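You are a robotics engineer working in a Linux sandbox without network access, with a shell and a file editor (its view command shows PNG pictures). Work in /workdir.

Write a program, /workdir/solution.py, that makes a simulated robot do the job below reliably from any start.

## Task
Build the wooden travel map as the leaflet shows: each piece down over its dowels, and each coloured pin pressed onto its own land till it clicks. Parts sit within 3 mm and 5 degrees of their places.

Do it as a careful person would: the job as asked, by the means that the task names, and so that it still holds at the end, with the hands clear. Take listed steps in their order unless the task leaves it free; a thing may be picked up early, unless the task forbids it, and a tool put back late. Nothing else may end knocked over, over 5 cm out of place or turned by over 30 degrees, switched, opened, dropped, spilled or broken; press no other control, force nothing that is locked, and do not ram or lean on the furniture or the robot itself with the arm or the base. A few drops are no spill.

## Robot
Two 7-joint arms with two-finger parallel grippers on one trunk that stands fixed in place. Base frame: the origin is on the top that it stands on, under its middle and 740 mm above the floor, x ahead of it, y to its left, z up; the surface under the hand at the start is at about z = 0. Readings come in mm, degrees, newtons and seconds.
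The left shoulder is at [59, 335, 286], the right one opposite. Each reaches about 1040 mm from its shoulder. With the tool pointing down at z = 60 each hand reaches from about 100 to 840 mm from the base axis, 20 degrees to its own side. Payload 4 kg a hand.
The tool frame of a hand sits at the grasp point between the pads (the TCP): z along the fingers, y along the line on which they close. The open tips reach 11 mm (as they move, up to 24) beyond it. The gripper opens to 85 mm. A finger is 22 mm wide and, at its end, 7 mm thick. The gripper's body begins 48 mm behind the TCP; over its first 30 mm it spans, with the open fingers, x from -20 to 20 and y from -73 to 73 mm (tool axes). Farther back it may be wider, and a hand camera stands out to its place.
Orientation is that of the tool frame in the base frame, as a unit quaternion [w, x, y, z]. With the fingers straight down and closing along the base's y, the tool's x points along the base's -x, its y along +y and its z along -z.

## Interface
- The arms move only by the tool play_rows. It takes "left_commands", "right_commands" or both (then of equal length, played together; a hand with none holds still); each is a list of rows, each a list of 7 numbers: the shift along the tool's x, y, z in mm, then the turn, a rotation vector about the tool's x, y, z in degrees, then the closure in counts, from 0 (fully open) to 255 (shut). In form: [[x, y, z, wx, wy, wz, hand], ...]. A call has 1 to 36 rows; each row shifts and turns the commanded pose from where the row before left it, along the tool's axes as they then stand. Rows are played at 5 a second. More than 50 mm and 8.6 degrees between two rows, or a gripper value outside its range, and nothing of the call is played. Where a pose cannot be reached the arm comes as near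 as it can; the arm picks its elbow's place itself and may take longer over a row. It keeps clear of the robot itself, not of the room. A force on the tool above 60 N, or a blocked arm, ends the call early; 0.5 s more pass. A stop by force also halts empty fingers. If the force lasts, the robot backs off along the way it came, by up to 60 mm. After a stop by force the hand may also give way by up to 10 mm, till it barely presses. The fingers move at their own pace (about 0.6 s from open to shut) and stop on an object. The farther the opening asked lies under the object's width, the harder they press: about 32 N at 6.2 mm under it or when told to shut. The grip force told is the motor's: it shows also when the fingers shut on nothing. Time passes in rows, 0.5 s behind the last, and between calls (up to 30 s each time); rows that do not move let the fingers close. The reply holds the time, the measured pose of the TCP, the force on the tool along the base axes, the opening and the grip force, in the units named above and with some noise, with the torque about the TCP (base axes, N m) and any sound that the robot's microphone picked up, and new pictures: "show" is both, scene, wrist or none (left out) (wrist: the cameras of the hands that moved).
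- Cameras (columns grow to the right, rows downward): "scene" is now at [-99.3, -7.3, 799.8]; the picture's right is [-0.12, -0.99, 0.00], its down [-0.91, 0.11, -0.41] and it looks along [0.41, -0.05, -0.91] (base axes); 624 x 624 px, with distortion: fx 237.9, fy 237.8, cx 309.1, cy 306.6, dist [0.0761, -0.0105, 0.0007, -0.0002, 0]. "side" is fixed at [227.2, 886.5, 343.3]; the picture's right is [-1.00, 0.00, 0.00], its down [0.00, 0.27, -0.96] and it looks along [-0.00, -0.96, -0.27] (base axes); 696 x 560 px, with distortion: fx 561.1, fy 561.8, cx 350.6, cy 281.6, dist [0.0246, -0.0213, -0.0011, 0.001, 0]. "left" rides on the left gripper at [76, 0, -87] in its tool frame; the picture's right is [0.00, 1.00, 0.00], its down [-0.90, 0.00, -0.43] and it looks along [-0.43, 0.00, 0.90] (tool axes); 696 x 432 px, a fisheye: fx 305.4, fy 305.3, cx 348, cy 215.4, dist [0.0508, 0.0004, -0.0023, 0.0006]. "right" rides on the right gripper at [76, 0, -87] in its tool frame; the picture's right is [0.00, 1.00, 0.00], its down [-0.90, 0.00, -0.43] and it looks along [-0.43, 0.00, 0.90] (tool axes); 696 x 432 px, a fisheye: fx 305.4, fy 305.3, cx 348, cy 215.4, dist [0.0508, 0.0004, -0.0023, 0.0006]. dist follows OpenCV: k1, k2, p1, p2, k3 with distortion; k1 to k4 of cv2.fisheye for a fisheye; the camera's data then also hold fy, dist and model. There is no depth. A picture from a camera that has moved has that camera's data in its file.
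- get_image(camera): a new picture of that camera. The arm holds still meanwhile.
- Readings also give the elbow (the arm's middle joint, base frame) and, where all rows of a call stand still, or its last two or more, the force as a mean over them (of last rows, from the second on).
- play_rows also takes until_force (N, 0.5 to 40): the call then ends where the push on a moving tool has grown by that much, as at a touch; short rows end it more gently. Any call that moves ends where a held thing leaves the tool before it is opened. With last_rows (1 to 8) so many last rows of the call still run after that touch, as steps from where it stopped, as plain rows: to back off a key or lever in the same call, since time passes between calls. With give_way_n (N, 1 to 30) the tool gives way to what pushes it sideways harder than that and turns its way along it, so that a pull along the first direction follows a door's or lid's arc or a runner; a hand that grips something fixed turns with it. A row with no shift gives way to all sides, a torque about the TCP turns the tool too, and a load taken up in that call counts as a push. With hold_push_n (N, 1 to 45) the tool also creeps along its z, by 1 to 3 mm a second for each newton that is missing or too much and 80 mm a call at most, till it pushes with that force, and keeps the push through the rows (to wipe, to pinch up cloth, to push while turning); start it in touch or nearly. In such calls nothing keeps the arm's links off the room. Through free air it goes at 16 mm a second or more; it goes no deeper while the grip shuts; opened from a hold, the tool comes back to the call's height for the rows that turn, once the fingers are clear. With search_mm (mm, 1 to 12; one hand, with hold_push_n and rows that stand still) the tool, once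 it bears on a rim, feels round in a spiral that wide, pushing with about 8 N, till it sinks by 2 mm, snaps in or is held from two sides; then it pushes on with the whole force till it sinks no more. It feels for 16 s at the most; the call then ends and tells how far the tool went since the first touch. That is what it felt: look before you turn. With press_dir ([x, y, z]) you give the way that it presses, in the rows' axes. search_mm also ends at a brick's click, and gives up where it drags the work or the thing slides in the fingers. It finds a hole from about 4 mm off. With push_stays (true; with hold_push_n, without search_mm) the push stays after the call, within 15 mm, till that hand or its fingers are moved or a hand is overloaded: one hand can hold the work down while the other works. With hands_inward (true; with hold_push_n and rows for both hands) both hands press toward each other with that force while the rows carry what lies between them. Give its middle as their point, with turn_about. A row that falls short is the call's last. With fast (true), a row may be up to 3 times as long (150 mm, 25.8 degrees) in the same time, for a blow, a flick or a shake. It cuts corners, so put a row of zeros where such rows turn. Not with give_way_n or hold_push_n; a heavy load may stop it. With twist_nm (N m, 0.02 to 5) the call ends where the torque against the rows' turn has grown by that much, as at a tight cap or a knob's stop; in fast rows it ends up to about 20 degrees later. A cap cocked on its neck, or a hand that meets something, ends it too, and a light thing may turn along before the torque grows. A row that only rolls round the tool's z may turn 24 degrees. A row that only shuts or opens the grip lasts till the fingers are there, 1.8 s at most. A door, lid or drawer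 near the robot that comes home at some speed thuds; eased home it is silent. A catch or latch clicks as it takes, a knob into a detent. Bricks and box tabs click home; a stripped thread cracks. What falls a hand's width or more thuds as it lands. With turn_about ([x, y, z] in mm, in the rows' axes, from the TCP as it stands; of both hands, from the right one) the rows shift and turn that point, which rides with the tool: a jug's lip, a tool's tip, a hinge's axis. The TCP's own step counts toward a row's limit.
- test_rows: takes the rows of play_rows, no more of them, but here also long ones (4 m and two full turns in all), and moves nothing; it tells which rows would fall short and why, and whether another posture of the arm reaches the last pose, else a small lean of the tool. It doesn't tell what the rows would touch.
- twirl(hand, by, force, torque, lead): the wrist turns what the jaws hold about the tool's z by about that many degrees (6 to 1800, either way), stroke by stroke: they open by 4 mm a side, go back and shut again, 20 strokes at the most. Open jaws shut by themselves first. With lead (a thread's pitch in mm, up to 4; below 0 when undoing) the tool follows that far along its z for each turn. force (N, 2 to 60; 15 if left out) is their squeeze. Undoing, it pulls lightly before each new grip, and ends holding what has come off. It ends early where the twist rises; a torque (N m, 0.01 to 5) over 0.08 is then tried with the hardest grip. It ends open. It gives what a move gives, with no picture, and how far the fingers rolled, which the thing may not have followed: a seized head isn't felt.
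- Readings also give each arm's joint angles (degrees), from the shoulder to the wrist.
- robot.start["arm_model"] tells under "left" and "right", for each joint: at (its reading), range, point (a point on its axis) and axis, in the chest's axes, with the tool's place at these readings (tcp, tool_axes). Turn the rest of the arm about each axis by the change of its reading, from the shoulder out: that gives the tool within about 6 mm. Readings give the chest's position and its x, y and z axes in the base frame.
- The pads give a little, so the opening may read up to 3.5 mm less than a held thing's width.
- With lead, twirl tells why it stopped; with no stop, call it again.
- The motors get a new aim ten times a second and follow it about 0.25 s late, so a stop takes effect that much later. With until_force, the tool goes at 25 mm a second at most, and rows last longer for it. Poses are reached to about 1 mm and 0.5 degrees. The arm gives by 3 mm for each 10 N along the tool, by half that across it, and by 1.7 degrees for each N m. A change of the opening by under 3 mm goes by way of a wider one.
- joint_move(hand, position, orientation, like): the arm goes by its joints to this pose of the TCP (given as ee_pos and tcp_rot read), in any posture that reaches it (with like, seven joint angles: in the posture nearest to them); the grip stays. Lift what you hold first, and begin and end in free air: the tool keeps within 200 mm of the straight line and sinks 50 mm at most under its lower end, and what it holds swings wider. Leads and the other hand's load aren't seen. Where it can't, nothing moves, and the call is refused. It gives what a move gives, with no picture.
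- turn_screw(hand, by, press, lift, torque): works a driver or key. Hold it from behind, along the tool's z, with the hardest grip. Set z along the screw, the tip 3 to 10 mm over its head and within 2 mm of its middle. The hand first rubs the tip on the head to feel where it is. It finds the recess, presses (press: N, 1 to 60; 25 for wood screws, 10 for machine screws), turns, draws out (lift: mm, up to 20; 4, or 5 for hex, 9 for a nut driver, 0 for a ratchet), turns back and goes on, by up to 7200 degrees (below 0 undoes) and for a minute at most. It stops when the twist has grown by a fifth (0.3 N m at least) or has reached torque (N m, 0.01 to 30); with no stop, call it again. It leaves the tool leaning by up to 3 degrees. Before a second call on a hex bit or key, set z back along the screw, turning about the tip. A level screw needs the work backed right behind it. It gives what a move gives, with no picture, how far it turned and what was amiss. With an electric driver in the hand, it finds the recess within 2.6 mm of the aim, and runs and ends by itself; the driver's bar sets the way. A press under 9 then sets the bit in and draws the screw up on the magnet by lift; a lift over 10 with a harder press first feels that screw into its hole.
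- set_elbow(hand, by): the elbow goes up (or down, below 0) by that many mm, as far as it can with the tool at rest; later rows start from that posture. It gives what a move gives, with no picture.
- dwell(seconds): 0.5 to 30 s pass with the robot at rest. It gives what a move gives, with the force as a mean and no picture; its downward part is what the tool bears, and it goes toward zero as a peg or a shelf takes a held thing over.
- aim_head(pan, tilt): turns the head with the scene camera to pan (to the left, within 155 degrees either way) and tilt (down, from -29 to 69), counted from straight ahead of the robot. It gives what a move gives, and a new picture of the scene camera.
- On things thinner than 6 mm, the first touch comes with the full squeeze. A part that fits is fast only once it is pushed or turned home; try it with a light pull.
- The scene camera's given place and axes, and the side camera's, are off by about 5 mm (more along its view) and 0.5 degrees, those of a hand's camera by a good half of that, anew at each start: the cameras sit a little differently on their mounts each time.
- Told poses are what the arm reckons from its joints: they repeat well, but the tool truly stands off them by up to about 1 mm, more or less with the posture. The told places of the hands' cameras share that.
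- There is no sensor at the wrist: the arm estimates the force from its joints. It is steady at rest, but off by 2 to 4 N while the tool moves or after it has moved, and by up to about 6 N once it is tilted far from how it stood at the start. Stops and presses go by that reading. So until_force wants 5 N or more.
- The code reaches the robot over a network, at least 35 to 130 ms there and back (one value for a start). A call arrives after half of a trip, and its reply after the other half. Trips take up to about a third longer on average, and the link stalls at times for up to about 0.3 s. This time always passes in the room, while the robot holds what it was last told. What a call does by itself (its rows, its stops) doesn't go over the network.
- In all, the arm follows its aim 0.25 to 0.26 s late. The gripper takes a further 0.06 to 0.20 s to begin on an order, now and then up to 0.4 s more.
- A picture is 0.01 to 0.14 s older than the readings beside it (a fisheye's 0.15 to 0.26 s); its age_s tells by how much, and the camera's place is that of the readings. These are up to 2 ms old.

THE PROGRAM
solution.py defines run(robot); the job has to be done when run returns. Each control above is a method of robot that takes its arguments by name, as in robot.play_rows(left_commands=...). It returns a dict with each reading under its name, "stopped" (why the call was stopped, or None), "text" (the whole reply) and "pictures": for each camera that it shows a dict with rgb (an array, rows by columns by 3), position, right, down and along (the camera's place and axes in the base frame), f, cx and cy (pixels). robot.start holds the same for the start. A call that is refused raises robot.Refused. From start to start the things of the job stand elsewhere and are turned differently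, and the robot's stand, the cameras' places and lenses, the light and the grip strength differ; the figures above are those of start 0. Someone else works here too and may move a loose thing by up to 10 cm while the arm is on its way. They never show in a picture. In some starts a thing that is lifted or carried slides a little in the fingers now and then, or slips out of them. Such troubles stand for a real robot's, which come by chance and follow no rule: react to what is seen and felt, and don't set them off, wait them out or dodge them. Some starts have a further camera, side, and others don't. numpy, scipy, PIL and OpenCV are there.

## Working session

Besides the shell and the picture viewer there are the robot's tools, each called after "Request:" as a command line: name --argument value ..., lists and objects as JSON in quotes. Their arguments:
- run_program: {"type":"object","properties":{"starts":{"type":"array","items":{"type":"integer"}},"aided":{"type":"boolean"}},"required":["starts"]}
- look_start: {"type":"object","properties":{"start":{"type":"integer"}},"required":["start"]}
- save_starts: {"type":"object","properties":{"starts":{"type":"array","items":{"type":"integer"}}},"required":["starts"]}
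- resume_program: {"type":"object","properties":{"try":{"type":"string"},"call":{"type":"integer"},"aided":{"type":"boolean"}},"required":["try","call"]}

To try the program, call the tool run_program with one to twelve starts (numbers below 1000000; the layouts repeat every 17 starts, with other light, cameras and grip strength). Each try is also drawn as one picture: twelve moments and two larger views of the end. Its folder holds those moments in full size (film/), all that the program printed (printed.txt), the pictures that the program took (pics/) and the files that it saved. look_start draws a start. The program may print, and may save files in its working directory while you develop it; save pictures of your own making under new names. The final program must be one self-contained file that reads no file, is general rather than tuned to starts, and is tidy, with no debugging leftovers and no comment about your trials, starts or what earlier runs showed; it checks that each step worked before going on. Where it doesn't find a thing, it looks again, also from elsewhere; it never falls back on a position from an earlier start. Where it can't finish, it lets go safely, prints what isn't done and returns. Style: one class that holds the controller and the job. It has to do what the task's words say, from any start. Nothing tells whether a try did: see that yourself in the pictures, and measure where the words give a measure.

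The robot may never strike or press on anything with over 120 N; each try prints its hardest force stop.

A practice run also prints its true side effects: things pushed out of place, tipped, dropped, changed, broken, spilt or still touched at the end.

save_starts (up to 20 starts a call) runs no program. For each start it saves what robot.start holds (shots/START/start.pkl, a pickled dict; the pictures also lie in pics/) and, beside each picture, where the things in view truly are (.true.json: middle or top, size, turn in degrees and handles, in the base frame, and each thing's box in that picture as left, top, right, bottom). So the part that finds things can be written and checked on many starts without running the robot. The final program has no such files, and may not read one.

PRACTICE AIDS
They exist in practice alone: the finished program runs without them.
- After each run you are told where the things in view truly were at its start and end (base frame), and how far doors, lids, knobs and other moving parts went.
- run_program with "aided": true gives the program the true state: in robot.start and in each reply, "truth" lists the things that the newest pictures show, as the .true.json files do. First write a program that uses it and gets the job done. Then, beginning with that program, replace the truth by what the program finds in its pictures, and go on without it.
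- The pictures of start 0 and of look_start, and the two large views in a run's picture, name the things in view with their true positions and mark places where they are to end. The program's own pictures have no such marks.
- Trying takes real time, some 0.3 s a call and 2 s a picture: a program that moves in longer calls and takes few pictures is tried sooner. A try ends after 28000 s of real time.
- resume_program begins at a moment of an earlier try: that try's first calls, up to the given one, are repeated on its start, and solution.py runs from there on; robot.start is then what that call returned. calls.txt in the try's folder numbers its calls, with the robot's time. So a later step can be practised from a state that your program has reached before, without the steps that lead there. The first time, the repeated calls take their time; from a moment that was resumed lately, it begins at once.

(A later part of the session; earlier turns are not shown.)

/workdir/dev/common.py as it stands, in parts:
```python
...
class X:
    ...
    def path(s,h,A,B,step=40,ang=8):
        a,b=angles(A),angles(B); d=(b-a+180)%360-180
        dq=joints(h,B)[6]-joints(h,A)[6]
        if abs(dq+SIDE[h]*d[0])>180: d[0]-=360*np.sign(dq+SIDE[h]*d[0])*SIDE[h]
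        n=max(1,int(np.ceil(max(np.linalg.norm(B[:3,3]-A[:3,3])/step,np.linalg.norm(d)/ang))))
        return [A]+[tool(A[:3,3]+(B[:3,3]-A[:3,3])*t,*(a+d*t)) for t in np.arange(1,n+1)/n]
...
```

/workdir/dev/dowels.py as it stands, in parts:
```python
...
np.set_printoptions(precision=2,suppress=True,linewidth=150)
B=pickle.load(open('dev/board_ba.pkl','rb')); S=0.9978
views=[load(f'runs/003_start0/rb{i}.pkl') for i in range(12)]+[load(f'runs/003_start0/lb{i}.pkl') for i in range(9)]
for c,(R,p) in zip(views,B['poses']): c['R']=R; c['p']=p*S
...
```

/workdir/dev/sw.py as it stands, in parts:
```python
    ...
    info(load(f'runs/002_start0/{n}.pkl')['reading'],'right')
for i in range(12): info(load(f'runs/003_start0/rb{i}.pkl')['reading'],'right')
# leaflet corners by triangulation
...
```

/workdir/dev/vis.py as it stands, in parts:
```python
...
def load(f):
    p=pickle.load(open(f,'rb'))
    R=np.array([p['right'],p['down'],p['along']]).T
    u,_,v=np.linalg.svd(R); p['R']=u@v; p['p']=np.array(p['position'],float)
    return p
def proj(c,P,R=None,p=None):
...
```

```bash
cd /workdir; cut -c1-230 runs/004_start0/printed.txt
```

```text
jm [-93.03  11.53 -75.27 113.8   12.45  63.77 102.48] right [330.3, -480.4, 249.6] [-89.84   0.08  -0.24] [-89.2  14.7 -71.5 111.8  15.5  64.4 101.4] sw 17 [0.7, 0.1, 0.8] 85.3 0.1 None
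jm [-93.03  11.53 -75.27 113.8   12.45  63.77 102.48] left [330.4, 479.6, 250.3] [89.84 -0.24 -0.08] [-89.3  13.9 -71.2 112.1  14.9  64.  102.2] sw 17 [0.6, 0.0, 0.5] 85.3 0.1 None
    ["right joints allow a turn about the tool's z of: [320.0, -160.0]"]
go err [0.45 0.24 0.5 ] right [413.2, -438.1, 66.7] [-120.      0.1     0.06] [-40.6  35.1 -32.6 119.   32.8  34.7  45.1] sw 19 [0.7, 0.0, -0.3] 85.3 0.2 None
    ["right joints allow a turn about the tool's z of: [360.0, -70.0]"]
go err [0.46 0.05 0.5 ] right [465.8, -424.2, 66.7] [-30.02  -0.08   0.14] [-48.1  48.4 -55.1 109.7  51.9  51.1 115.8] sw 39 [1.2, -0.3, 0.5] 85.3 0.1 None
    ["right joints allow a turn about the tool's z of: [210.0, -280.0]"]
go err [ 0.39 -0.55  0.3 ] right [402.9, -380.8, 66.5] [139.87  -0.07   0.15] [-11.4  28.9  -3.7 123.7   4.   27.7 -35.5] sw 3 [0.9, -0.1, 0.1] 85.3 0.1 None
    ["right joints allow a turn about the tool's z of: [360.0, -60.0]"]
go err [-0.54 -0.35  0.7 ] right [647.8, -339.6, 66.9] [-30.27  -0.11   0.03] [-24.2  62.  -52.1  71.8  48.7  68.3 120.1] sw 45 [-0.7, -0.7, -0.1] 85.3 0.0 None
    ["right joints allow a turn about the tool's z of: [300.0, -140.0]"]
go err [ 0.49  0.22 -0.1 ] right [608.8, -357.7, 66.1] [-99.82  -0.16   0.01] [-23.   53.2 -38.   81.6  35.9  57.6  56.9] sw 31 [-0.2, -0.5, -0.2] 85.3 0.0 None
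    ["right joints allow a turn about the tool's z of: [40.0, -360.0]"]
go err [ 0.22 -0.07  0.5 ] right [651.4, -306.9, 66.7] [19.81 -0.06  0.34] [  13.4   52.5   22.8   72.6  -21.4   59.  -147.9] sw -17 [0.0, -0.9, -0.4] 85.3 0.1 None
    ["right joints allow a turn about the tool's z of: [360.0, -70.0]"]
go err [-0.8 -0.5 -0.3] right [436.7, -281.5, 65.9] [-0.11 -0.11 -0.23] [-32.6  50.4 -63.1 116.5  59.1  53.5 116.3] sw 45 [0.0, -0.9, 0.6] 85.3 0.1 None
    ["right joints allow a turn about the tool's z of: [330.0, -160.0]"]
go err [ 0.  -0.1  0.2] right [399.0, -319.6, 66.4] [-90.     0.24  -0.08] [-29.4  36.2 -42.8 124.   42.8  35.7  45.6] sw 25 [0.9, 0.7, 0.6] 85.3 0.1 None
    ["right joints allow a turn about the tool's z of: [230.0, -270.0]"]
go err [-0.38  0.41  0.1 ] right [360.7, -273.9, 66.3] [169.9   -0.2    0.36] [  0.   26.8 -13.8 130.5  15.7  24.5 -36.9] sw 7 [1.6, -1.9, 0.2] 85.3 0.2 None
    ["right joints allow a turn about the tool's z of: [360.0, -90.0]"]
go err [ 1.3  -0.67 -0.95] right [289.5, -455.4, 78.3] [-39.7   14.96   0.47] [-76.7  53.  -71.3 123.5  48.1  62.1 115.7] sw 52 [0.0, 0.5, 1.2] 85.3 0.0 None
    ["right joints allow a turn about the tool's z of: [360.0, -70.0]"]
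go err [-0.38  0.2   0.25] right [300.1, -420.8, 79.5] [-0.06 15.17 -0.47] [-62.   56.1 -75.8 124.8  54.7  71.1 132.6] sw 56 [-0.3, -2.4, 0.4] 85.3 0.0 None
    ["right joints allow a turn about the tool's z of: [360.0, -130.0]"]
go err [-0.11  0.48 -0.25] right [257.0, -472.2, 79.0] [-80.05  15.14   0.34] [-91.8  46.5 -67.3 129.8  42.3  48.2  94.8] sw 44 [1.6, -0.1, 0.2] 85.3 0.0 None
    ["right joints allow a turn about the tool's z of: [360.0, -100.0]"]
go err [-0.65  0.06  0.55] right [228.8, -211.7, 79.8] [30.09 15.31  0.19] [-15.5  54.2 -77.9 132.7  51.5  62.9 111.3] sw 56 [0.0, -1.9, 0.7] 85.3 0.0 None
    ["right joints allow a turn about the tool's z of: [360.0, -130.0]"]
go err [ 0.62 -0.79  0.05] right [236.3, -247.9, 79.3] [-9.83 14.76 -0.  ] [-33.7  48.2 -74.1 136.9  47.8  50.5  93.4] sw 49 [1.5, 1.3, -0.1] 85.3 0.0 None
    ["right joints allow a turn about the tool's z of: [360.0, -80.0]"]
go err [-0.14  0.95 -0.25] right [210.1, -191.6, 79.0] [59.94 15.12  0.23] [ -2.2  56.5 -80.6 133.7  55.1  68.7 122.6] sw 60 [1.0, -0.8, 1.3] 85.3 0.1 None
    ["right joints allow a turn about the tool's z of: [360.0, -80.0]"]
go err [-0.54 -0.55  0.15] right [149.7, -17.1, 79.4] [59.81 15.09  0.06] [ 28.6  60.5 -74.4 111.6  51.   71.9 114.2] sw 60 [1.1, -0.7, 0.7] 85.3 0.0 None
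    ["right joints allow a turn about the tool's z of: [360.0, -130.0]"]
go err [1.02 0.   0.35] right [177.5, -62.0, 79.6] [ 0.35 14.59  0.05] [  9.5  49.4 -68.1 124.9  44.3  47.6  75.1] sw 47 [-0.6, 0.3, 0.3] 85.3 0.1 None
    ['right hand out of reach, approached as far as the arm can: row 8 (row 8: joint 4 at its end (1 is at the shoulder); short by 7.0 mm and 7.0 degrees)', "right joints allow a turn about the tool's z of: [260.0, -190.0]"]
go err [ 2.26  5.55 -0.25] right [152.5, -101.9, 79.0] [-53.06  15.11   0.16] [  8.4  30.5 -54.3 145.3  46.   14.3  24.9] sw 27 [1.0, 0.9, 0.6] 85.3 0.0 None
    ["right joints allow a turn about the tool's z of: [360.0, -80.0]"]
go err [ 1.06 -0.15  0.1 ] right [305.4, -166.9, 66.3] [29.91  0.25 -0.05] [-13.4  50.8 -72.7 131.3  66.   54.  106.3] sw 51 [0.0, 1.5, 0.2] 85.3 0.0 None
    ["right joints allow a turn about the tool's z of: [350.0, -170.0]"]
go err [0.15 0.44 0.3 ] right [290.4, -218.9, 66.5] [-60.    -0.06  -0.1 ] [-14.3  34.4 -54.3 138.5  56.7  33.3  33.4] sw 30 [0.4, 0.4, -0.1] 85.3 0.1 None
    ["right joints allow a turn about the tool's z of: [360.0, -90.0]"]
go err [-0.2  0.   0.1] right [350.3, -271.0, 66.3] [ 0.23  0.23 -0.23] [-34.1  47.5 -68.7 131.2  64.   50.  101.2] sw 46 [-0.2, 0.9, -1.0] 85.3 0.0 None
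    ["right joints allow a turn about the tool's z of: [340.0, -180.0]"]
go err [ 0.1  0.  -0.3] right [312.1, -309.5, 65.9] [-90.     0.08   0.24] [-32.3  31.6 -48.9 139.4  53.8  29.3  28. ] sw 25 [1.4, 1.3, 0.3] 85.3 0.1 None
    ["right joints allow a turn about the tool's z of: [360.0, -90.0]"]
go err [ 0.3 -0.5  0.9] right [420.3, -15.5, 120.9] [-0.23  0.34  0.11] [  4.4  55.2 -68.8  94.   54.   70.4  94.6] sw 53 [1.2, -0.5, 0.0] 85.3 0.1 None
    ["right joints allow a turn about the tool's z of: [360.0, -80.0]"]
go err [0.4 0.3 0. ] right [450.4, -99.7, 75.0] [ 0.34 -0.23  0.11] [ -7.2  57.9 -67.4 102.   60.2  64.5  99. ] sw 53 [0.2, 0.2, 0.7] 85.3 0.1 None
    ["right joints allow a turn about the tool's z of: [260.0, -170.0]"]
go err [ 0.2 -0.1 -0.3] right [450.2, 69.9, 74.7] [-89.84  -0.08  -0.08] [ 22.4  56.5 -46.8  78.5  42.8  63.4  14.6] sw 39 [-0.3, -1.0, 1.4] 85.3 0.0 None
    ["right joints allow a turn about the tool's z of: [200.0, -260.0]"]
go err [-0.2  0.1  0.2] right [399.8, 0.1, 90.2] [-160.66    0.34    0.06] [ 24.3  41.2 -31.4  97.7  27.5  48.7 -48.4] sw 22 [2.5, 0.3, -0.3] 85.3 0.2 None
    ["right joints allow a turn about the tool's z of: [340.0, -70.0]"]
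go err [ 0.   0.6 -0.1] right [450.0, -14.4, 139.9] [ 0.15 25.54  0.15] [  5.5  71.4 -77.3  62.7  44.4  98.1 113.2] sw 71 [0.2, 0.9, 0.4] 85.3 0.1 None
    ["right joints allow a turn about the tool's z of: [260.0, -180.0]"]
go err [-0.2 -0.3 -0.2] right [419.8, -0.3, 109.8] [-89.92 -20.36   0.48] [ 28.5  55.  -45.2  76.7  44.6  84.4  10.7] sw 37 [1.1, -1.5, 0.5] 85.3 0.1 None
    ["right joints allow a turn about the tool's z of: [330.0, -120.0]"]
go err [-0.3 -0.1 -2.7] right [519.7, -480.1, 117.3] [-89.84   0.32   0.  ] [-51.2  50.1 -58.6  93.2  46.2  64.   70.4] sw 43 [-0.2, 1.0, 1.1] 85.3 0.0 None
    ["right joints allow a turn about the tool's z of: [330.0, -120.0]"]
go err [ 0.2 -0.1  0.6] right [520.2, -480.1, 60.6] [-90.32   0.24  -0.08] [-48.8  54.3 -53.6  96.   50.7  57.4  66.7] sw 42 [0.7, -1.0, 0.7] 85.3 0.1 None
    ["right joints allow a turn about the tool's z of: [330.0, -120.0]"]
grip 100 right [520.2, -479.9, 60.5] [-90.32  -0.32  -0.16] [-48.4  54.1 -53.3  96.1  51.   57.4  66.2] sw 42 [-0.1, -1.3, 0.0] 52.4 0.1 None
    ["right joints allow a turn about the tool's z of: [330.0, -120.0]"]
grip 150 right [520.2, -479.9, 60.5] [-90.32  -0.32  -0.16] [-48.4  54.1 -53.3  96.1  51.   57.3  66.2] sw 42 [-0.3, -1.2, 0.0] 35.4 0.0 None
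    ["right joints allow a turn about the tool's z of: [330.0, -120.0]"]
grip 170 right [520.2, -479.9, 60.5] [-90.32  -0.32  -0.16] [-48.4  54.1 -53.3  96.1  51.   57.3  66.2] sw 42 [-0.4, -1.2, -0.1] 28.6 0.0 None
    ["right joints allow a turn about the tool's z of: [330.0, -120.0]"]
grip 190 right [520.2, -479.8, 60.4] [-90.32  -0.32  -0.16] [-48.4  54.1 -53.3  96.1  51.   57.3  66.2] sw 42 [-0.4, -1.2, -0.1] 21.8 0.1 None
    ["right joints allow a turn about the tool's z of: [330.0, -120.0]"]
grip 200 right [520.2, -479.8, 60.4] [-90.32  -0.32  -0.16] [-48.4  54.1 -53.3  96.1  51.   57.3  66.2] sw 42 [-0.4, -1.3, -0.1] 18.7 0.1 None
    ["right joints allow a turn about the tool's z of: [330.0, -120.0]"]
grip 220 right [520.2, -479.8, 60.3] [-90.32  -0.32  -0.16] [-48.4  54.1 -53.3  96.1  51.   57.3  66.2] sw 42 [-0.5, -1.4, 0.1] 11.6 0.0 None
    ["right joints allow a turn about the tool's z of: [330.0, -120.0]"]
grip 255 right [520.2, -479.8, 60.3] [-90.32  -0.32  -0.16] [-48.4  54.1 -53.3  96.1  51.   57.3  66.2] sw 42 [-0.5, -1.5, 0.3] 0.0 26.2 None
    ["right joints allow a turn about the tool's z of: [330.0, -120.0]"]
dx 0.3 right [520.3, -479.8, 60.3] [-90.32  -0.32  -0.16] [-48.4  54.1 -53.3  96.1  51.   57.3  66.2] sw 42 [-0.5, -1.5, 0.2] 0.0 25.7 None
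    ["right joints allow a turn about the tool's z of: [330.0, -120.0]"]
dx 0.3 right [520.2, -479.8, 60.3] [-90.32  -0.32  -0.16] [-48.4  54.1 -53.3  96.1  51.   57.3  66.2] sw 42 [-0.4, -1.5, 0.2] 0.0 26.1 None
    ["right joints allow a turn about the tool's z of: [330.0, -120.0]"]
dx 0.3 right [520.1, -478.7, 60.1] [-90.32  -0.32  -0.16] [-48.3  54.1 -53.2  96.2  51.   57.3  66. ] sw 42 [0.0, -2.0, 0.0] 0.0 26.1 None
    ["right joints allow a turn about the tool's z of: [330.0, -120.0]"]
dx -0.3 right [520.2, -479.8, 60.2] [-90.32  -0.32  -0.16] [-48.4  54.1 -53.3  96.1  51.   57.3  66.2] sw 42 [0.1, -0.9, -0.7] 0.0 25.9 None
    ["right joints allow a turn about the tool's z of: [330.0, -120.0]"]
dx -0.3 right [520.1, -479.6, 60.0] [-90.32  -0.32  -0.16] [-48.4  54.1 -53.2  96.1  51.   57.3  66.2] sw 42 [0.1, -1.0, -0.6] 0.0 25.2 None
    ["right joints allow a turn about the tool's z of: [330.0, -120.0]"]
dx -0.3 right [520.1, -479.6, 60.1] [-90.32  -0.32  -0.16] [-48.4  54.1 -53.2  96.1  51.   57.3  66.2] sw 42 [0.1, -1.1, -0.5] 0.0 25.3 None
    ["right joints allow a turn about the tool's z of: [330.0, -120.0]"]
dx 1 right [520.3, -478.4, 60.0] [-90.32  -0.32  -0.16] [-48.2  54.1 -53.2  96.2  50.9  57.3  66. ] sw 42 [0.3, -1.3, -0.2] 0.0 25.8 None
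    ["right joints allow a turn about the tool's z of: [330.0, -120.0]"]
dx -1 right [520.2, -480.1, 60.1] [-90.32  -0.32  -0.16] [-48.4  54.1 -53.2  96.1  50.9  57.3  66.2] sw 42 [-0.2, -0.5, 0.3] 0.0 25.9 None
    ["right joints allow a turn about the tool's z of: [330.0, -120.0]"]
dx 0 right [520.2, -479.9, 60.0] [-90.32  -0.32  -0.16] [-48.4  54.1 -53.2  96.1  50.9  57.3  66.2] sw 42 [-0.3, -0.6, 0.3] 0.0 26.0 None
    ["right joints allow a turn about the tool's z of: [330.0, -120.0]"]
dx 0 right [520.2, -479.9, 60.0] [-90.32  -0.32  -0.16] [-48.4  54.1 -53.2  96.1  50.9  57.3  66.2] sw 42 [-0.3, -0.4, 0.3] 0.0 26.2 None
    ["right joints allow a turn about the tool's z of: [330.0, -120.0]"]
go err [-0.4  0.   0.6] right [519.6, -480.0, 35.6] [-89.68   0.24  -0.24] [-47.9  56.3 -51.5  96.8  52.8  54.6  65.8] sw 42 [-0.1, -1.1, -0.3] 0.0 26.0 None
    ["right joints allow a turn about the tool's z of: [330.0, -120.0]", "stopped in row 9 (right hand): the force on the tool changed by as much as was asked; the commanded pose now lies on the row's line, as far along as the too
go err [-0.2 -0.1  9. ] right [519.8, -480.1, 24.0] [-90.32   0.08   0.24] [-47.8  57.4 -51.   97.6  54.6  53.   63.8] sw 42 [0.3, -0.7, 2.3] 0.0 25.5 stopped in row 9 (right hand): the force on the tool changed by as much as was 
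    ["right joints allow a turn about the tool's z of: [330.0, -120.0]"]
still right [519.9, -480.1, 24.0] [-90.32   0.16   0.32] [-47.9  57.4 -51.   97.6  54.6  53.   63.8] sw 42 [0.7, -0.5, 1.8] 0.0 25.4 None
    ["right joints allow a turn about the tool's z of: [330.0, -120.0]"]
push right [519.9, -480.1, 23.9] [-90.32   0.08   0.24] [-47.8  57.4 -50.9  97.6  54.7  53.   63.8] sw 42 [0.3, 0.0, 4.0] 0.0 26.2 None
    ["right joints allow a turn about the tool's z of: [330.0, -120.0]"]
push right [519.9, -480.1, 23.9] [-90.32   0.08   0.24] [-47.8  57.3 -50.9  97.6  54.7  53.   63.7] sw 42 [-0.4, 0.1, 6.1] 0.0 25.7 None
    ["right joints allow a turn about the tool's z of: [330.0, -120.0]"]
push right [519.9, -480.1, 23.9] [-90.32   0.08   0.24] [-47.7  57.3 -50.9  97.6  54.7  52.9  63.7] sw 42 [-1.0, 0.4, 8.0] 0.0 25.7 None
    ["right joints allow a turn about the tool's z of: [330.0, -120.0]"]
push right [519.9, -480.1, 23.9] [-90.32   0.     0.32] [-47.7  57.3 -50.9  97.6  54.7  52.9  63.7] sw 42 [-1.6, 0.5, 10.1] 0.0 25.6 None
    ["right joints allow a turn about the tool's z of: [330.0, -120.0]"]
push right [519.9, -480.1, 23.9] [-90.32   0.     0.32] [-47.7  57.3 -50.8  97.6  54.7  52.9  63.7] sw 42 [-2.3, 0.7, 12.2] 0.0 25.9 None
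    ["right joints allow a turn about the tool's z of: [330.0, -120.0]"]
still right [519.9, -480.1, 23.9] [-90.32   0.     0.32] [-47.7  57.3 -50.8  97.6  54.7  52.9  63.7] sw 42 [-2.3, 0.8, 12.2] 0.0 25.7 None
    ["right joints allow a turn about the tool's z of: [330.0, -120.0]"]
go err [-0.1  0.3 -5.5] right [519.9, -479.7, 94.5] [-89.84  -0.     0.16] [-49.8  51.2 -55.7  94.8  47.6  60.6  69.1] sw 42 [2.3, 0.0, 0.2] 0.0 25.8 None
    ["right joints allow a turn about the tool's z of: [330.0, -120.0]"]
grip 0 right [520.2, -479.6, 94.4] [-89.84   0.16   0.  ] [-49.8  51.2 -55.7  94.7  47.5  60.7  69.2] sw 42 [2.2, -0.6, 1.0] 84.7 0.1 None
    ["right joints allow a turn about the tool's z of: [290.0, -140.0]"]
go err [-0.1  0.6  0.1] right [329.9, -479.4, 250.1] [-89.84   0.     0.  ] [-94.2  25.3 -87.5 112.   27.2  69.1  86.7] sw 33 [1.8, -0.4, -0.2] 84.7 0.1 None
    ["left joints allow a turn about the tool's z of: [50.0, -360.0]"]
go err [ 0.2   0.1  -0.36] left [500.7, 324.1, 85.2] [ 0.11  0.11 -0.23] [-36.7  52.9 -63.5 103.8  54.7  60.6 131.4] sw 48 [1.2, 0.9, 0.6] 85.3 0.0 None
    ["left joints allow a turn about the tool's z of: [140.0, -330.0]"]
go err [0.1  0.1  0.44] left [467.1, 357.6, 86.0] [89.84 -0.41 -0.24] [-32.8  39.2 -43.  110.7  38.1  45.1  58.1] sw 27 [1.4, -0.5, 2.7] 85.3 0.1 None
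    ["left joints allow a turn about the tool's z of: [240.0, -240.0]"]
go err [0.9  0.3  0.64] left [434.4, 324.3, 86.2] [-179.77   -0.23    0.34] [-13.7  30.  -19.2 117.2  15.9  35.4 -16.5] sw 11 [-0.4, -1.1, 0.5] 85.3 0.1 None
    ["left joints allow a turn about the tool's z of: [80.0, -360.0]"]
go err [-0.36  0.3  -0.66] left [361.1, 326.3, 77.9] [-0.12  9.87 -0.01] [-43.3  51.6 -69.5 120.6  51.8  61.6 123.9] sw 50 [-0.4, 0.5, -0.2] 85.3 0.2 None
    ["left joints allow a turn about the tool's z of: [130.0, -360.0]"]
go err [0.27 0.07 0.14] left [338.5, 366.3, 78.7] [59.89  9.96  0.18] [-56.7  41.3 -60.  127.4  40.8  43.2  88.8] sw 37 [1.1, 0.0, 1.4] 85.3 0.1 None
    ["left joints allow a turn about the tool's z of: [180.0, -280.0]"]
go err [ 0.23 -0.43 -0.26] left [292.0, 365.8, 78.3] [120.18   9.91  -0.01] [-56.1  25.1 -43.7 144.2  27.4  16.3  49.2] sw 19 [0.7, -0.5, 2.9] 85.3 0.0 None
    ["left joints allow a turn about the tool's z of: [90.0, -360.0]"]
go err [-0.73 -0.67  0.44] left [245.5, 256.1, 79.0] [-30.13   9.77   0.1 ] [-26.7  47.4 -76.3 138.5  55.1  55.8 118.6] sw 50 [-1.5, -0.4, 0.8] 85.3 0.1 None
    ["left joints allow a turn about the tool's z of: [140.0, -360.0]"]
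go err [-0.13  1.17 -0.16] left [246.1, 304.4, 78.4] [29.82 10.41  0.16] [-48.2  39.  -68.  141.6  47.   40.3  92.1] sw 39 [-0.5, -1.0, -1.0] 85.3 0.1 None
    ["left joints allow a turn about the tool's z of: [90.0, -360.0]"]
go err [ 0.59 -0.65  0.14] left [261.6, 117.6, 85.7] [-29.66  -0.41   0.23] [ -1.2  43.9 -71.1 131.   59.4  50.2  99.2] sw 45 [-1.6, -0.7, 1.0] 85.3 0.0 None
    ["left joints allow a turn about the tool's z of: [200.0, -350.0]"]
go err [0.35 0.29 0.34] left [249.1, 164.3, 85.9] [59.75  0.14  0.21] [  1.4  27.6 -51.2 137.9  43.2  31.5  32.2] sw 24 [0.5, 1.5, -1.0] 85.3 0.0 None
    ["left joints allow a turn about the tool's z of: [80.0, -360.0]"]
go err [0.4 0.5 0.4] left [450.4, 70.5, 75.4] [ 0.11  0.23 -0.23] [ -0.8  54.6 -60.   98.6  53.8  60.6 101.7] sw 47 [0.2, -0.8, 0.9] 85.3 0.1 None
    ["left joints allow a turn about the tool's z of: [170.0, -260.0]"]
go err [-0.6  0.  -1.4] left [449.4, -70.0, 73.6] [89.84 -0.24 -0.24] [ 25.9  53.7 -38.8  79.   36.1  60.1  18.8] sw 32 [0.4, -0.9, 1.1] 85.3 0.1 None
    ["left joints allow a turn about the tool's z of: [250.0, -200.0]"]
go err [ 0.  -0.3  0.1] left [400.0, -0.3, 90.1] [159.96   0.23  -0.04] [ 29.3  39.3 -23.   97.9  20.   46.7 -41.5] sw 16 [-0.4, 1.4, 1.5] 85.3 0.0 None
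    ["left joints allow a turn about the tool's z of: [70.0, -330.0]"]
go err [0.1 0.2 0.5] left [450.1, -14.8, 140.5] [ 0.34 25.29 -0.04] [ 10.2  69.4 -70.6  58.3  39.5  96.4 115.4] sw 65 [0.2, 0.2, -0.1] 85.3 0.1 None
    ["left joints allow a turn about the tool's z of: [180.0, -260.0]"]
go err [ 0.4 -0.1 -0.4] left [420.4, -0.1, 109.6] [ 89.78 -19.87  -0.13] [ 30.8  52.7 -38.7  76.7  39.7  81.5  14.2] sw 32 [0.9, 0.2, 0.3] 85.3 0.2 None
```

```bash
cd /workdir; python3 -c "
import pickle,cv2,numpy as np
def L(n): return pickle.load(open(f'runs/004_start0/{n}.pkl','rb'))['rgb'][:,:,::-1]
cv2.imwrite('/tmp/a.png',np.vstack([np.hstack([L('g0'),L('g170')]),np.hstack([L('g220'),L('na1')]),np.hstack([L('eu0'),L('wh0')])]))
"
```

```text
(no output)
```

View /tmp/a.png

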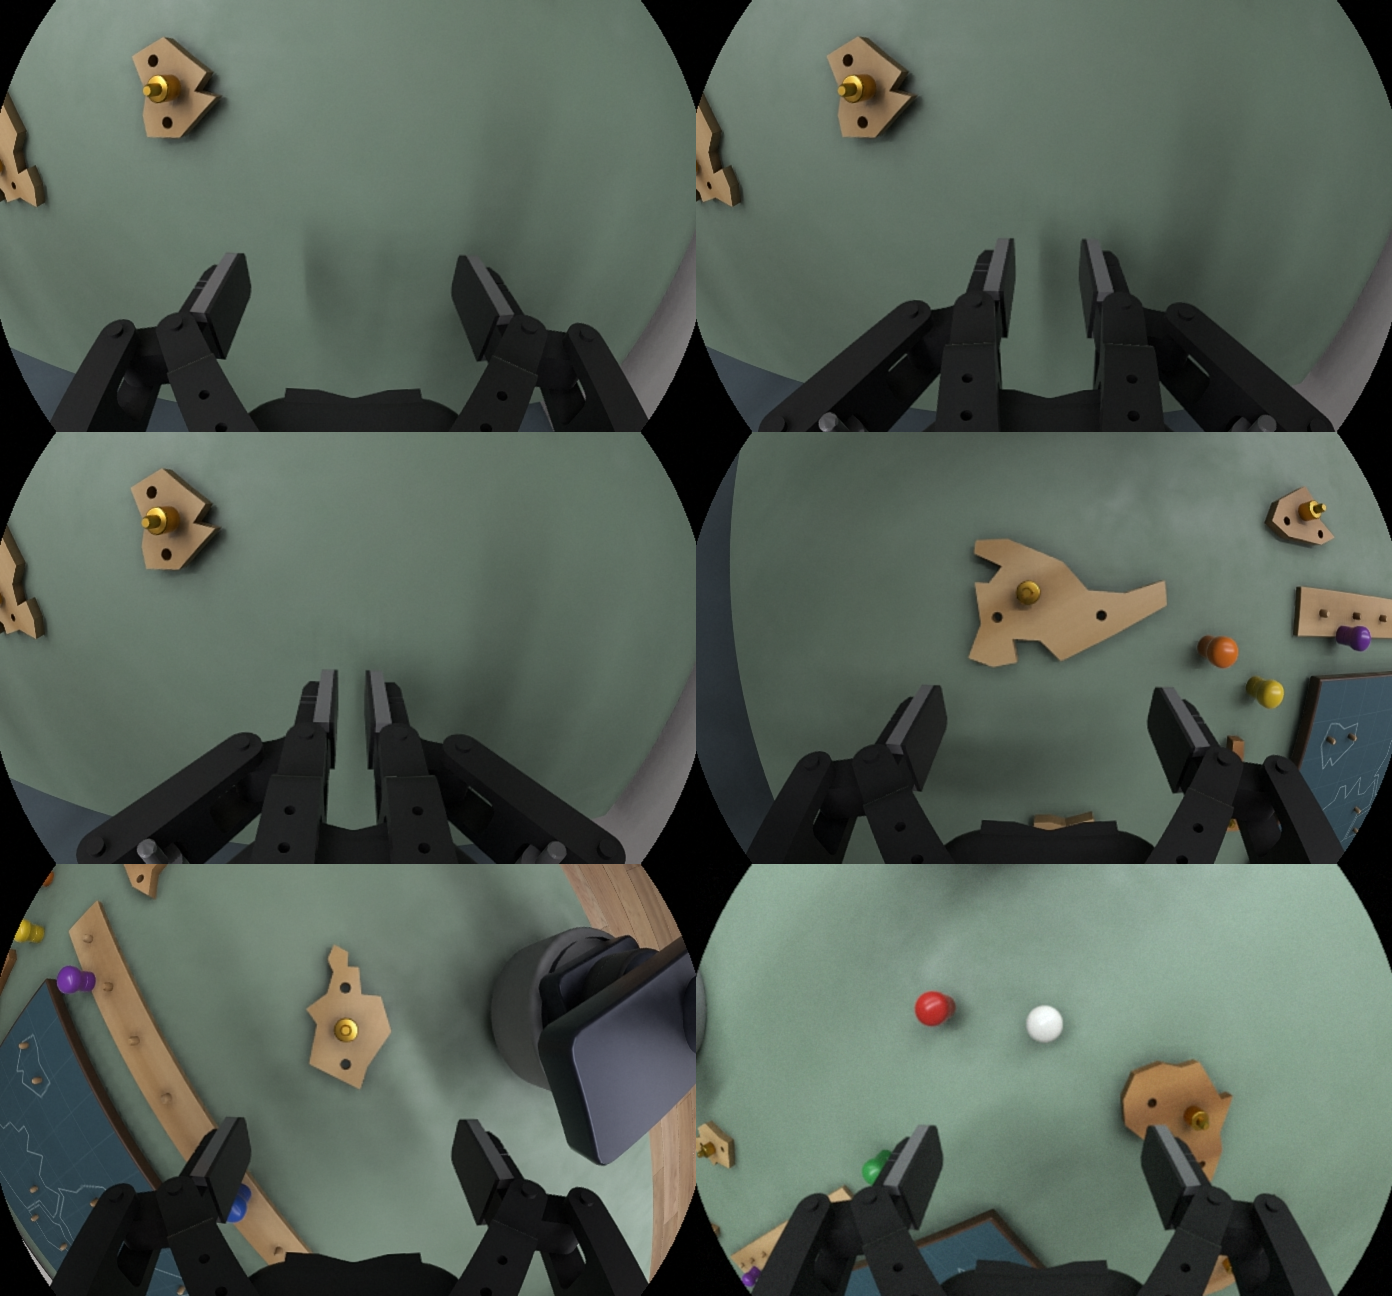

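```bash
cd /workdir; cat >> dev/vis.py <<'EOF'
def samp(im,uv,order=1): return ndi.map_coordinates(im,[uv[...,1],uv[...,0]],order=order,mode='nearest')
def edges(im,uv,n,reach,ridge=False):
    s=np.arange(-reach-1,reach+1.01,.25); d=np.c_[n[:,1],-n[:,0]]
    pr=sum(samp(im,uv[:,None]+n[:,None]*s[None,:,None]+d[:,None]*a) for a in (-.7,0,.7))/3
    g=ndi.gaussian_filter1d(pr,2.5,axis=1,order=0 if ridge else 1,mode='nearest')*(1 if ridge else -4)
    i=np.clip(g[:,3:-3].argmax(1)+3,1,len(s)-2); k=np.arange(len(i))
    a,b,c=g[k,i-1],g[k,i],g[k,i+1]
    ok=(b>=a)&(b>=c)
    return s[i]+.25*np.clip((a-c)/(2*(a-2*b+c)-1e-12),-1,1),b*ok
def outline(V,step=1.5,trim=1.5):
    ei=[];t=[]
    for i in range(len(V)):
        L=np.linalg.norm(V[i]-V[(i+1)%len(V)]); n=max(2,int((L-2*trim)/step))
        ei+=[i]*n; t+=list(np.linspace(trim/L,1-trim/L,n))
    return np.array(ei),np.array(t)[:,None]
def normals(c,P,Tn,R=None,p=None):
    uv=proj(c,P,R,p); d=proj(c,P+Tn*.1,R,p)-uv; d/=np.linalg.norm(d,axis=1)[:,None]
    return uv,np.c_[d[:,1],-d[:,0]]
def hull(c,P,step=1.0):
    uv=proj(c,P); h=cv2.convexHull(uv.astype(np.float32),returnPoints=False)[:,0]; h=np.r_[h,h[0]]
    L=np.r_[0,np.cumsum(np.linalg.norm(np.diff(uv[h],axis=0),axis=1))]; s=np.arange(0,L[-1],step)
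    j=np.searchsorted(L,s,'right')-1; t=((s-L[j])/(L[j+1]-L[j]))[:,None]
    q=uv[h[j]]*(1-t)+uv[h[j+1]]*t; d=np.roll(q,-1,0)-np.roll(q,1,0); d/=np.linalg.norm(d,axis=1)[:,None]
    n=np.c_[d[:,1],-d[:,0]]; n*=np.sign(((q-q.mean(0))*n).sum())
    return h[j],h[j+1],t,q,n,uv[h].astype(np.float32)
def lathe(prof,xy=(0,0),k=40):
    a=np.arange(k)*2*np.pi/k
    return np.vstack([np.c_[xy[0]+r*np.cos(a),xy[1]+r*np.sin(a),np.full(k,z)] for r,z in prof])
EOF
cat > dev/dowels2.py <<'EOF'
import sys; sys.path.insert(0,'dev')
from vis import *
np.set_printoptions(precision=2,suppress=True,linewidth=150)
B=pickle.load(open('dev/board_ba.pkl','rb')); S=0.9978
views=[load(f'runs/003_start0/rb{i}.pkl') for i in range(12)]+[load(f'runs/003_start0/lb{i}.pkl') for i in range(9)]
for c,(R,p) in zip(views,B['poses']):
    c['R']=R; c['p']=p*S; r=c['rgb'].astype(np.float32); c['w']=(r[...,0]-r[...,2])/(r.sum(2)+30); c['lum']=r.sum(2)/3
    c['gb']=(r[...,1]-r[...,2]+r[...,0]*.5-r[...,2]*.5)/(r.sum(2)+30)
D=(np.array([(262,238),(478,356),(588,135),(733,139),(889,324),(1051,255),(1137,401),(1443,243),(852,496),(967,731),(535,615),(561,789),(1401,787),(1528,794),(263,700),(263,808)])-(839.5,519.5))*(.25,-.25)
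z=np.r_[D.ravel(),2.5,6,1.5,8]
def pts(z,k): r,h,r2,h2=z[-4:]; return lathe([(r,0),(r,h),(r2,h2)],z[2*k:2*k+2])
for reach in (3,2,2,1.5,1.5):
    M=[]
    for c in views:
        for k in range(16):
            P=pts(z,k)
            if np.linalg.norm(P[0]-c['p'])>240: continue
            uv=proj(c,P)
            if (uv<12).any() or (uv>(680,420)).any() or samp(c['lum'],uv).min()<25: continue
            a,b,t,q,n,_=hull(c,P); o,s=edges(c['w'],q,n,reach); ok=(s>.03)&(samp(c['w'],q+n*4)<-.04)
            if ok.mean()>.6: M.append((c,k,a[ok],b[ok],t[ok],(q+n*o[:,None])[ok],n[ok]))
    def res(z):
        out=[]
        for c,k,a,b,t,q,n in M:
            P=pts(z,k); out.append(((proj(c,P[a]*(1-t)+P[b]*t)-q)*n).sum(1))
        return np.concatenate(out)
    r=least_squares(res,z,loss='cauchy',f_scale=.4,max_nfev=6); z=r.x; print(len(M),np.median(abs(r.fun)),z[-4:])
D=z[:-4].reshape(-1,2); print(D)
# blue face edges
out=[]
for nm,(A,Bq) in dict(top=((-190,118),(190,118)),right=((198,110),(198,-110)),bottom=((190,-118),(-190,-118)),left=((-198,-110),(-198,110))).items():
    A=np.r_[A,0];Bq=np.r_[Bq,0]; t=np.linspace(0,1,80)[:,None]; P=A+(Bq-A)*t; Tn=(Bq-A)/np.linalg.norm(Bq-A); N=np.array([-Tn[1],Tn[0],0])
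    xs=[];ys=[]
    for c in views:
        uv,n=normals(c,P,Tn); o,s=edges(-c['gb'],uv,n,5); sc=((proj(c,P+N)-uv)*n).sum(1)
        ok=(s>.015)&(uv>15).all(1)&(uv<(680,417)).all(1)&(sc>1)&(samp(c['lum'],uv+n*7)>45)&(samp(c['lum'],uv-n*7)>45)
        xs+=list(t[ok,0]); ys+=list((o/sc)[ok])
    f=least_squares(lambda a:a[0]+a[1]*(np.array(xs)-.5)-ys,[0,0],loss='cauchy',f_scale=.2).x; print(nm,len(xs),f,np.degrees(f[1]/np.linalg.norm(Bq-A)))
pickle.dump(D,open('dev/dowels.pkl','wb'))
EOF
time python3 dev/dowels2.py
```

```text
165 0.27993294898813 [2.47 6.98 1.98 7.94]
165 0.2516036409426495 [2.49 7.01 1.96 8.01]
165 0.2470144104651242 [2.5  7.02 1.93 8.05]
165 0.2470330984250162 [2.49 7.02 1.9  8.08]
165 0.24699872510359167 [2.49 7.03 1.88 8.1 ]
[[-143.27   69.31]
 [ -90.16   40.66]
 [ -62.52   96.11]
 [ -26.84   94.53]
 [  12.22   48.62]
 [  52.41   65.85]
 [  74.24   29.74]
 [ 150.16   68.58]
 [   2.96    5.89]
 [  31.6   -52.65]
 [ -76.48  -23.99]
 [ -69.68  -67.51]
 [ 139.56  -66.32]
 [ 171.62  -67.82]
 [-144.54  -45.4 ]
 [-144.6   -72.35]]
top 578 [ 0.06 -1.11] -0.167782483321393
right 182 [-0.26 -0.43] -0.11078612497988477
bottom 689 [-0.17 -0.52] -0.07852403793018484
left 244 [-1.42 -0.44] -0.11368482975032229
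real	0m9.296s
user	0m10.922s
sys	0m0.196s
```

```bash
cd /workdir; cat > dev/pieces.py <<'EOF'
import sys,json; sys.path.insert(0,'dev')
from vis import *
np.set_printoptions(precision=2,suppress=True,linewidth=170)
B=pickle.load(open('dev/board_ba.pkl','rb')); S=0.9978
a=np.radians(.12); G=np.array([[np.cos(a),np.sin(a)],[-np.sin(a),np.cos(a)]])
fix=lambda P:(P-(.58,.11))@G
D=fix(pickle.load(open('dev/dowels.pkl','rb'))); names=['na','gr','eu','as','af','sa','au','co']
PR={n:fix(B['V'][n]*S) for n in names}
HE={'right':[0.01,-0.12,-0.57,-1.1,4.01,-0.36],'left':[-0.06,0.24,-0.08,0.44,0.42,-2.12]}
def L(n):
    c=load(f'runs/004_start0/{n}.pkl'); e=np.array(HE[c['hand']]); c['p']=c['p']+c['R']@e[3:]; c['R']=c['R']@Rot.from_rotvec(e[:3],degrees=True).as_matrix()
    r=c['rgb'].astype(np.float32); c['w']=(r[...,0]-r[...,1])/(r.sum(2)+30); c['lum']=r.sum(2)/3; c['br']=(r[...,0]+r[...,1]-2*r[...,2])/(r.sum(2)+30); c['rg']=r[...,0]-r[...,1]
    return c
truth=dict(na=(248,-421,-60),sa=(399,-281,-72),gr=(184,-238,-93),eu=(124,-62,37),af=(315,326,77),au=(432,-405,-79),co=(615,-320,-87)); truth['as']=(467,324,-97)
out={}; tiles=[]
if __name__=='__main__':
  for k,n in enumerate(names):
    V=PR[n]*(400/394.3,240/235.9); ctr=(V.max(0)+V.min(0))/2; V=V-ctr; H=D[2*k:2*k+2]-ctr
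    vs=[L(f'{n}{j}') for j in range(3)]; ei,t=outline(V)
    def place(z,P): return Rot.from_euler('z',z[2],degrees=True).apply(P)+[z[0],z[1],0]
    z=np.r_[truth[n],8,0,1,1,np.zeros(6)]
    P2=V[ei]*(1-t)+V[(ei+1)%len(V)]*t; T2=V[(ei+1)%len(V)]-V[ei]; T2=np.c_[T2/np.linalg.norm(T2,axis=1)[:,None],np.zeros(len(T2))]; N2=np.c_[-T2[:,1],T2[:,0],T2[:,2]]
    def pts(z,j,f): return place(z,np.c_[P2*z[5:7]+N2[:,:2]*z[4],np.where(f,0,z[3])])+np.r_[z[7+2*j:9+2*j],0]
    for reach in (6,3,2,1.5):
        M=[]
        for j,c in enumerate(vs):
            Rz=Rot.from_euler('z',z[2],degrees=True)
            f=((c['p']-pts(z,j,np.zeros(len(P2),bool)))*Rz.apply(N2)).sum(1)>0
            uv,nn=normals(c,pts(z,j,f),Rz.apply(T2)); o,s=edges(c['w'],uv,nn,reach); ok=(s>.015)&(samp(c['lum'],uv+nn*4)>35)
            M.append((f,ok,uv+nn*o[:,None],nn))
        res=lambda z:np.concatenate([((proj(c,pts(z,j,f))-q)*nn).sum(1)[ok] for j,(c,(f,ok,q,nn)) in enumerate(zip(vs,M))]+[z[7:]*.3,[(z[3]-8)*.3]])
        r=least_squares(res,z,loss='cauchy',f_scale=.4); z=r.x
    print(n,np.ptp(V,axis=0),'pose',z[:3],'T,grow',z[3:5],'scale',(z[5:7]-1)*100,'view',z[7:],'res %.2f'%np.median(abs(r.fun)))
    hs=[]
    for h in H:
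        x=np.r_[h,3.2]
        for reach in (3,2):
            M=[]
            for j,c in enumerate(vs):
                P=lambda x,j:place(z,lathe([(x[2],8)],x[:2]))+np.r_[z[7+2*j:9+2*j],0]
                a_,b_,t_,q,nn,_=hull(c,P(x,j)); o,s=edges(-np.log(c['lum']+20),q,nn,reach); M.append((a_,b_,t_,q+nn*o[:,None],nn,s>.08))
            x=least_squares(lambda x:np.concatenate([((proj(c,P(x,j)[a_]*(1-t_)+P(x,j)[b_]*t_)-q)*nn).sum(1)[ok] for j,(c,(a_,b_,t_,q,nn,ok)) in enumerate(zip(vs,M))]),x,loss='cauchy',f_scale=.3).x
        hs.append(np.r_[x[:2]-h,x[2]])
    print('    holes',*hs)
    # knob
    g=np.mgrid[-60:60:.5,-50:50:.5].reshape(2,-1).T; sc=0
    for c in vs:
        for hz in (10,15,20): sc=sc+samp(cv2.GaussianBlur(c['br'],(0,0),5),proj(c,place(z,np.c_[g,np.full(len(g),hz)])))
    x=np.r_[g[sc.argmax()],6,21]
    for reach in (4,3,2):
        M=[]
        P=lambda x,j:place(z,lathe([(x[2],8),(x[2],x[3])],x[:2]))+np.r_[z[7+2*j:9+2*j],0]
        for j,c in enumerate(vs):
            a_,b_,t_,q,nn,_=hull(c,P(x,j)); o,s=edges(c['br'],q,nn,reach); M.append((a_,b_,t_,q+nn*o[:,None],nn,s>.02))
        x=least_squares(lambda x:np.concatenate([((proj(c,P(x,j)[a_]*(1-t_)+P(x,j)[b_]*t_)-q)*nn).sum(1)[ok] for j,(c,(a_,b_,t_,q,nn,ok)) in enumerate(zip(vs,M))]+[[(x[3]-20.3)*2]]),x,loss='cauchy',f_scale=.4).x
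    print('    knob',x,'board',x[:2]+ctr)
    out[n]=dict(V=V+ctr,H=H+ctr,K=x[:2]+ctr,print=PR[n],holes=hs)
    for j,c in enumerate(vs[:2]):
        u=proj(c,P(x,j)).mean(0).astype(int); im=cv2.resize(c['rgb'][u[1]-28:u[1]+28,u[0]-28:u[0]+28],None,fx=6,fy=6,interpolation=cv2.INTER_CUBIC)
        for q in proj(c,place(z,lathe([(x[2],8),(x[2],x[3]),(2.5,27)],x[:2],16))+np.r_[z[7+2*j:9+2*j],0]): cv2.circle(im,tuple(((q-u+28+.5)*6).astype(int)),1,(0,255,255),-1)
        tiles.append(im)
  cv2.imwrite('/tmp/a.png',np.vstack([np.hstack(tiles[i:i+4]) for i in range(0,16,4)])[:,:,::-1])
  pickle.dump(out,open('dev/pieces.pkl','wb'))
EOF
time python3 dev/pieces.py
```

```text
na [124.27  87.79] pose [ 248.88 -420.97  -59.87] T,grow [5.25 0.67] scale [1.87 1.44] view [-0.01  0.07  0.29  0.   -0.28 -0.07] res 0.19
    holes [0.1  0.19 2.83] [ 0.39 -0.03  2.94]
    knob [11.06 -1.96  6.51 20.25] board [-114.03   37.21]
gr [66.27 41.82] pose [ 185.27 -237.92  -92.96] T,grow [7.98 1.23] scale [-2.63 -3.43] view [ 0.06  0.06 -0.05 -0.09 -0.01  0.03] res 0.09
    holes [-0.15 -0.14  2.9 ] [ 0.08 -0.25  2.94]
    knob [ 1.72 -0.61  6.66 20.29] board [-45.13  83.26]
eu [71.3  49.58] pose [125.13 -61.52  37.37] T,grow [7.43 0.63] scale [0.21 0.71] view [ 0.16  0.17  0.18 -0.02 -0.36 -0.15] res 0.12
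    holes [-0.06  0.12  2.96] [0.36 0.25 2.96]
    knob [ 6.64  1.11  6.62 20.25] board [33.28 58.81]
as [144.98 106.8 ] pose [467.11 323.91 -96.72] T,grow [4.28 0.56] scale [2.52 2.62] view [ 0.86 -0.56 -0.    0.54 -0.86  0.01] res 0.20
    holes [0.61 0.08 2.49] [1.21 0.32 2.87]
    knob [-1.23  5.25  6.31 16.32] board [112.68  44.84]
af [ 76.99 104.84] pose [315.37 325.57  77.14] T,grow [3.99 0.49] scale [2.07 2.82] view [ 0.21 -0.4   0.03  0.05 -0.24  0.34] res 0.17
    holes [-0.16  0.43  2.79] [-0.16 -0.13  2.89]
    knob [ 6.59 14.56  6.85 15.25] board [27.99 -9.64]
sa [53.16 97.4 ] pose [ 399.76 -281.82  -71.62] T,grow [6.16 0.17] scale [2.13 2.53] view [ 0.61  0.32  0.12 -0.43 -0.93  0.08] res 0.15
    holes [-0.35  0.41  3.01] [-0.2  -0.16  2.98]
    knob [ 3.4  14.49  6.53 17.27] board [-60.82 -41.95]
au [50.83 44.58] pose [ 431.89 -405.28  -79.22] T,grow [5.   0.57] scale [2.1  2.94] view [-0.12 -0.91  1.23 -0.01 -0.69  0.95] res 0.14
    holes [-0.75  0.03  2.83] [-0.16 -0.61  3.02]
    knob [-0.34 -0.15  6.31 18.3 ] board [154.79 -60.27]
co [55.75 70.3 ] pose [ 615.35 -320.62  -86.74] T,grow [5.4  0.81] scale [-0.6  -2.69] view [ 0.47  0.13 -0.55 -0.84  0.05  0.55] res 0.17
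    holes [-0.04  0.08  2.96] [ 0.04 -0.32  3.  ]
    knob [-0.19 -6.99  6.38 17.59] board [-144.89  -60.17]
real	0m2.344s
user	0m2.634s
sys	0m0.080s
```

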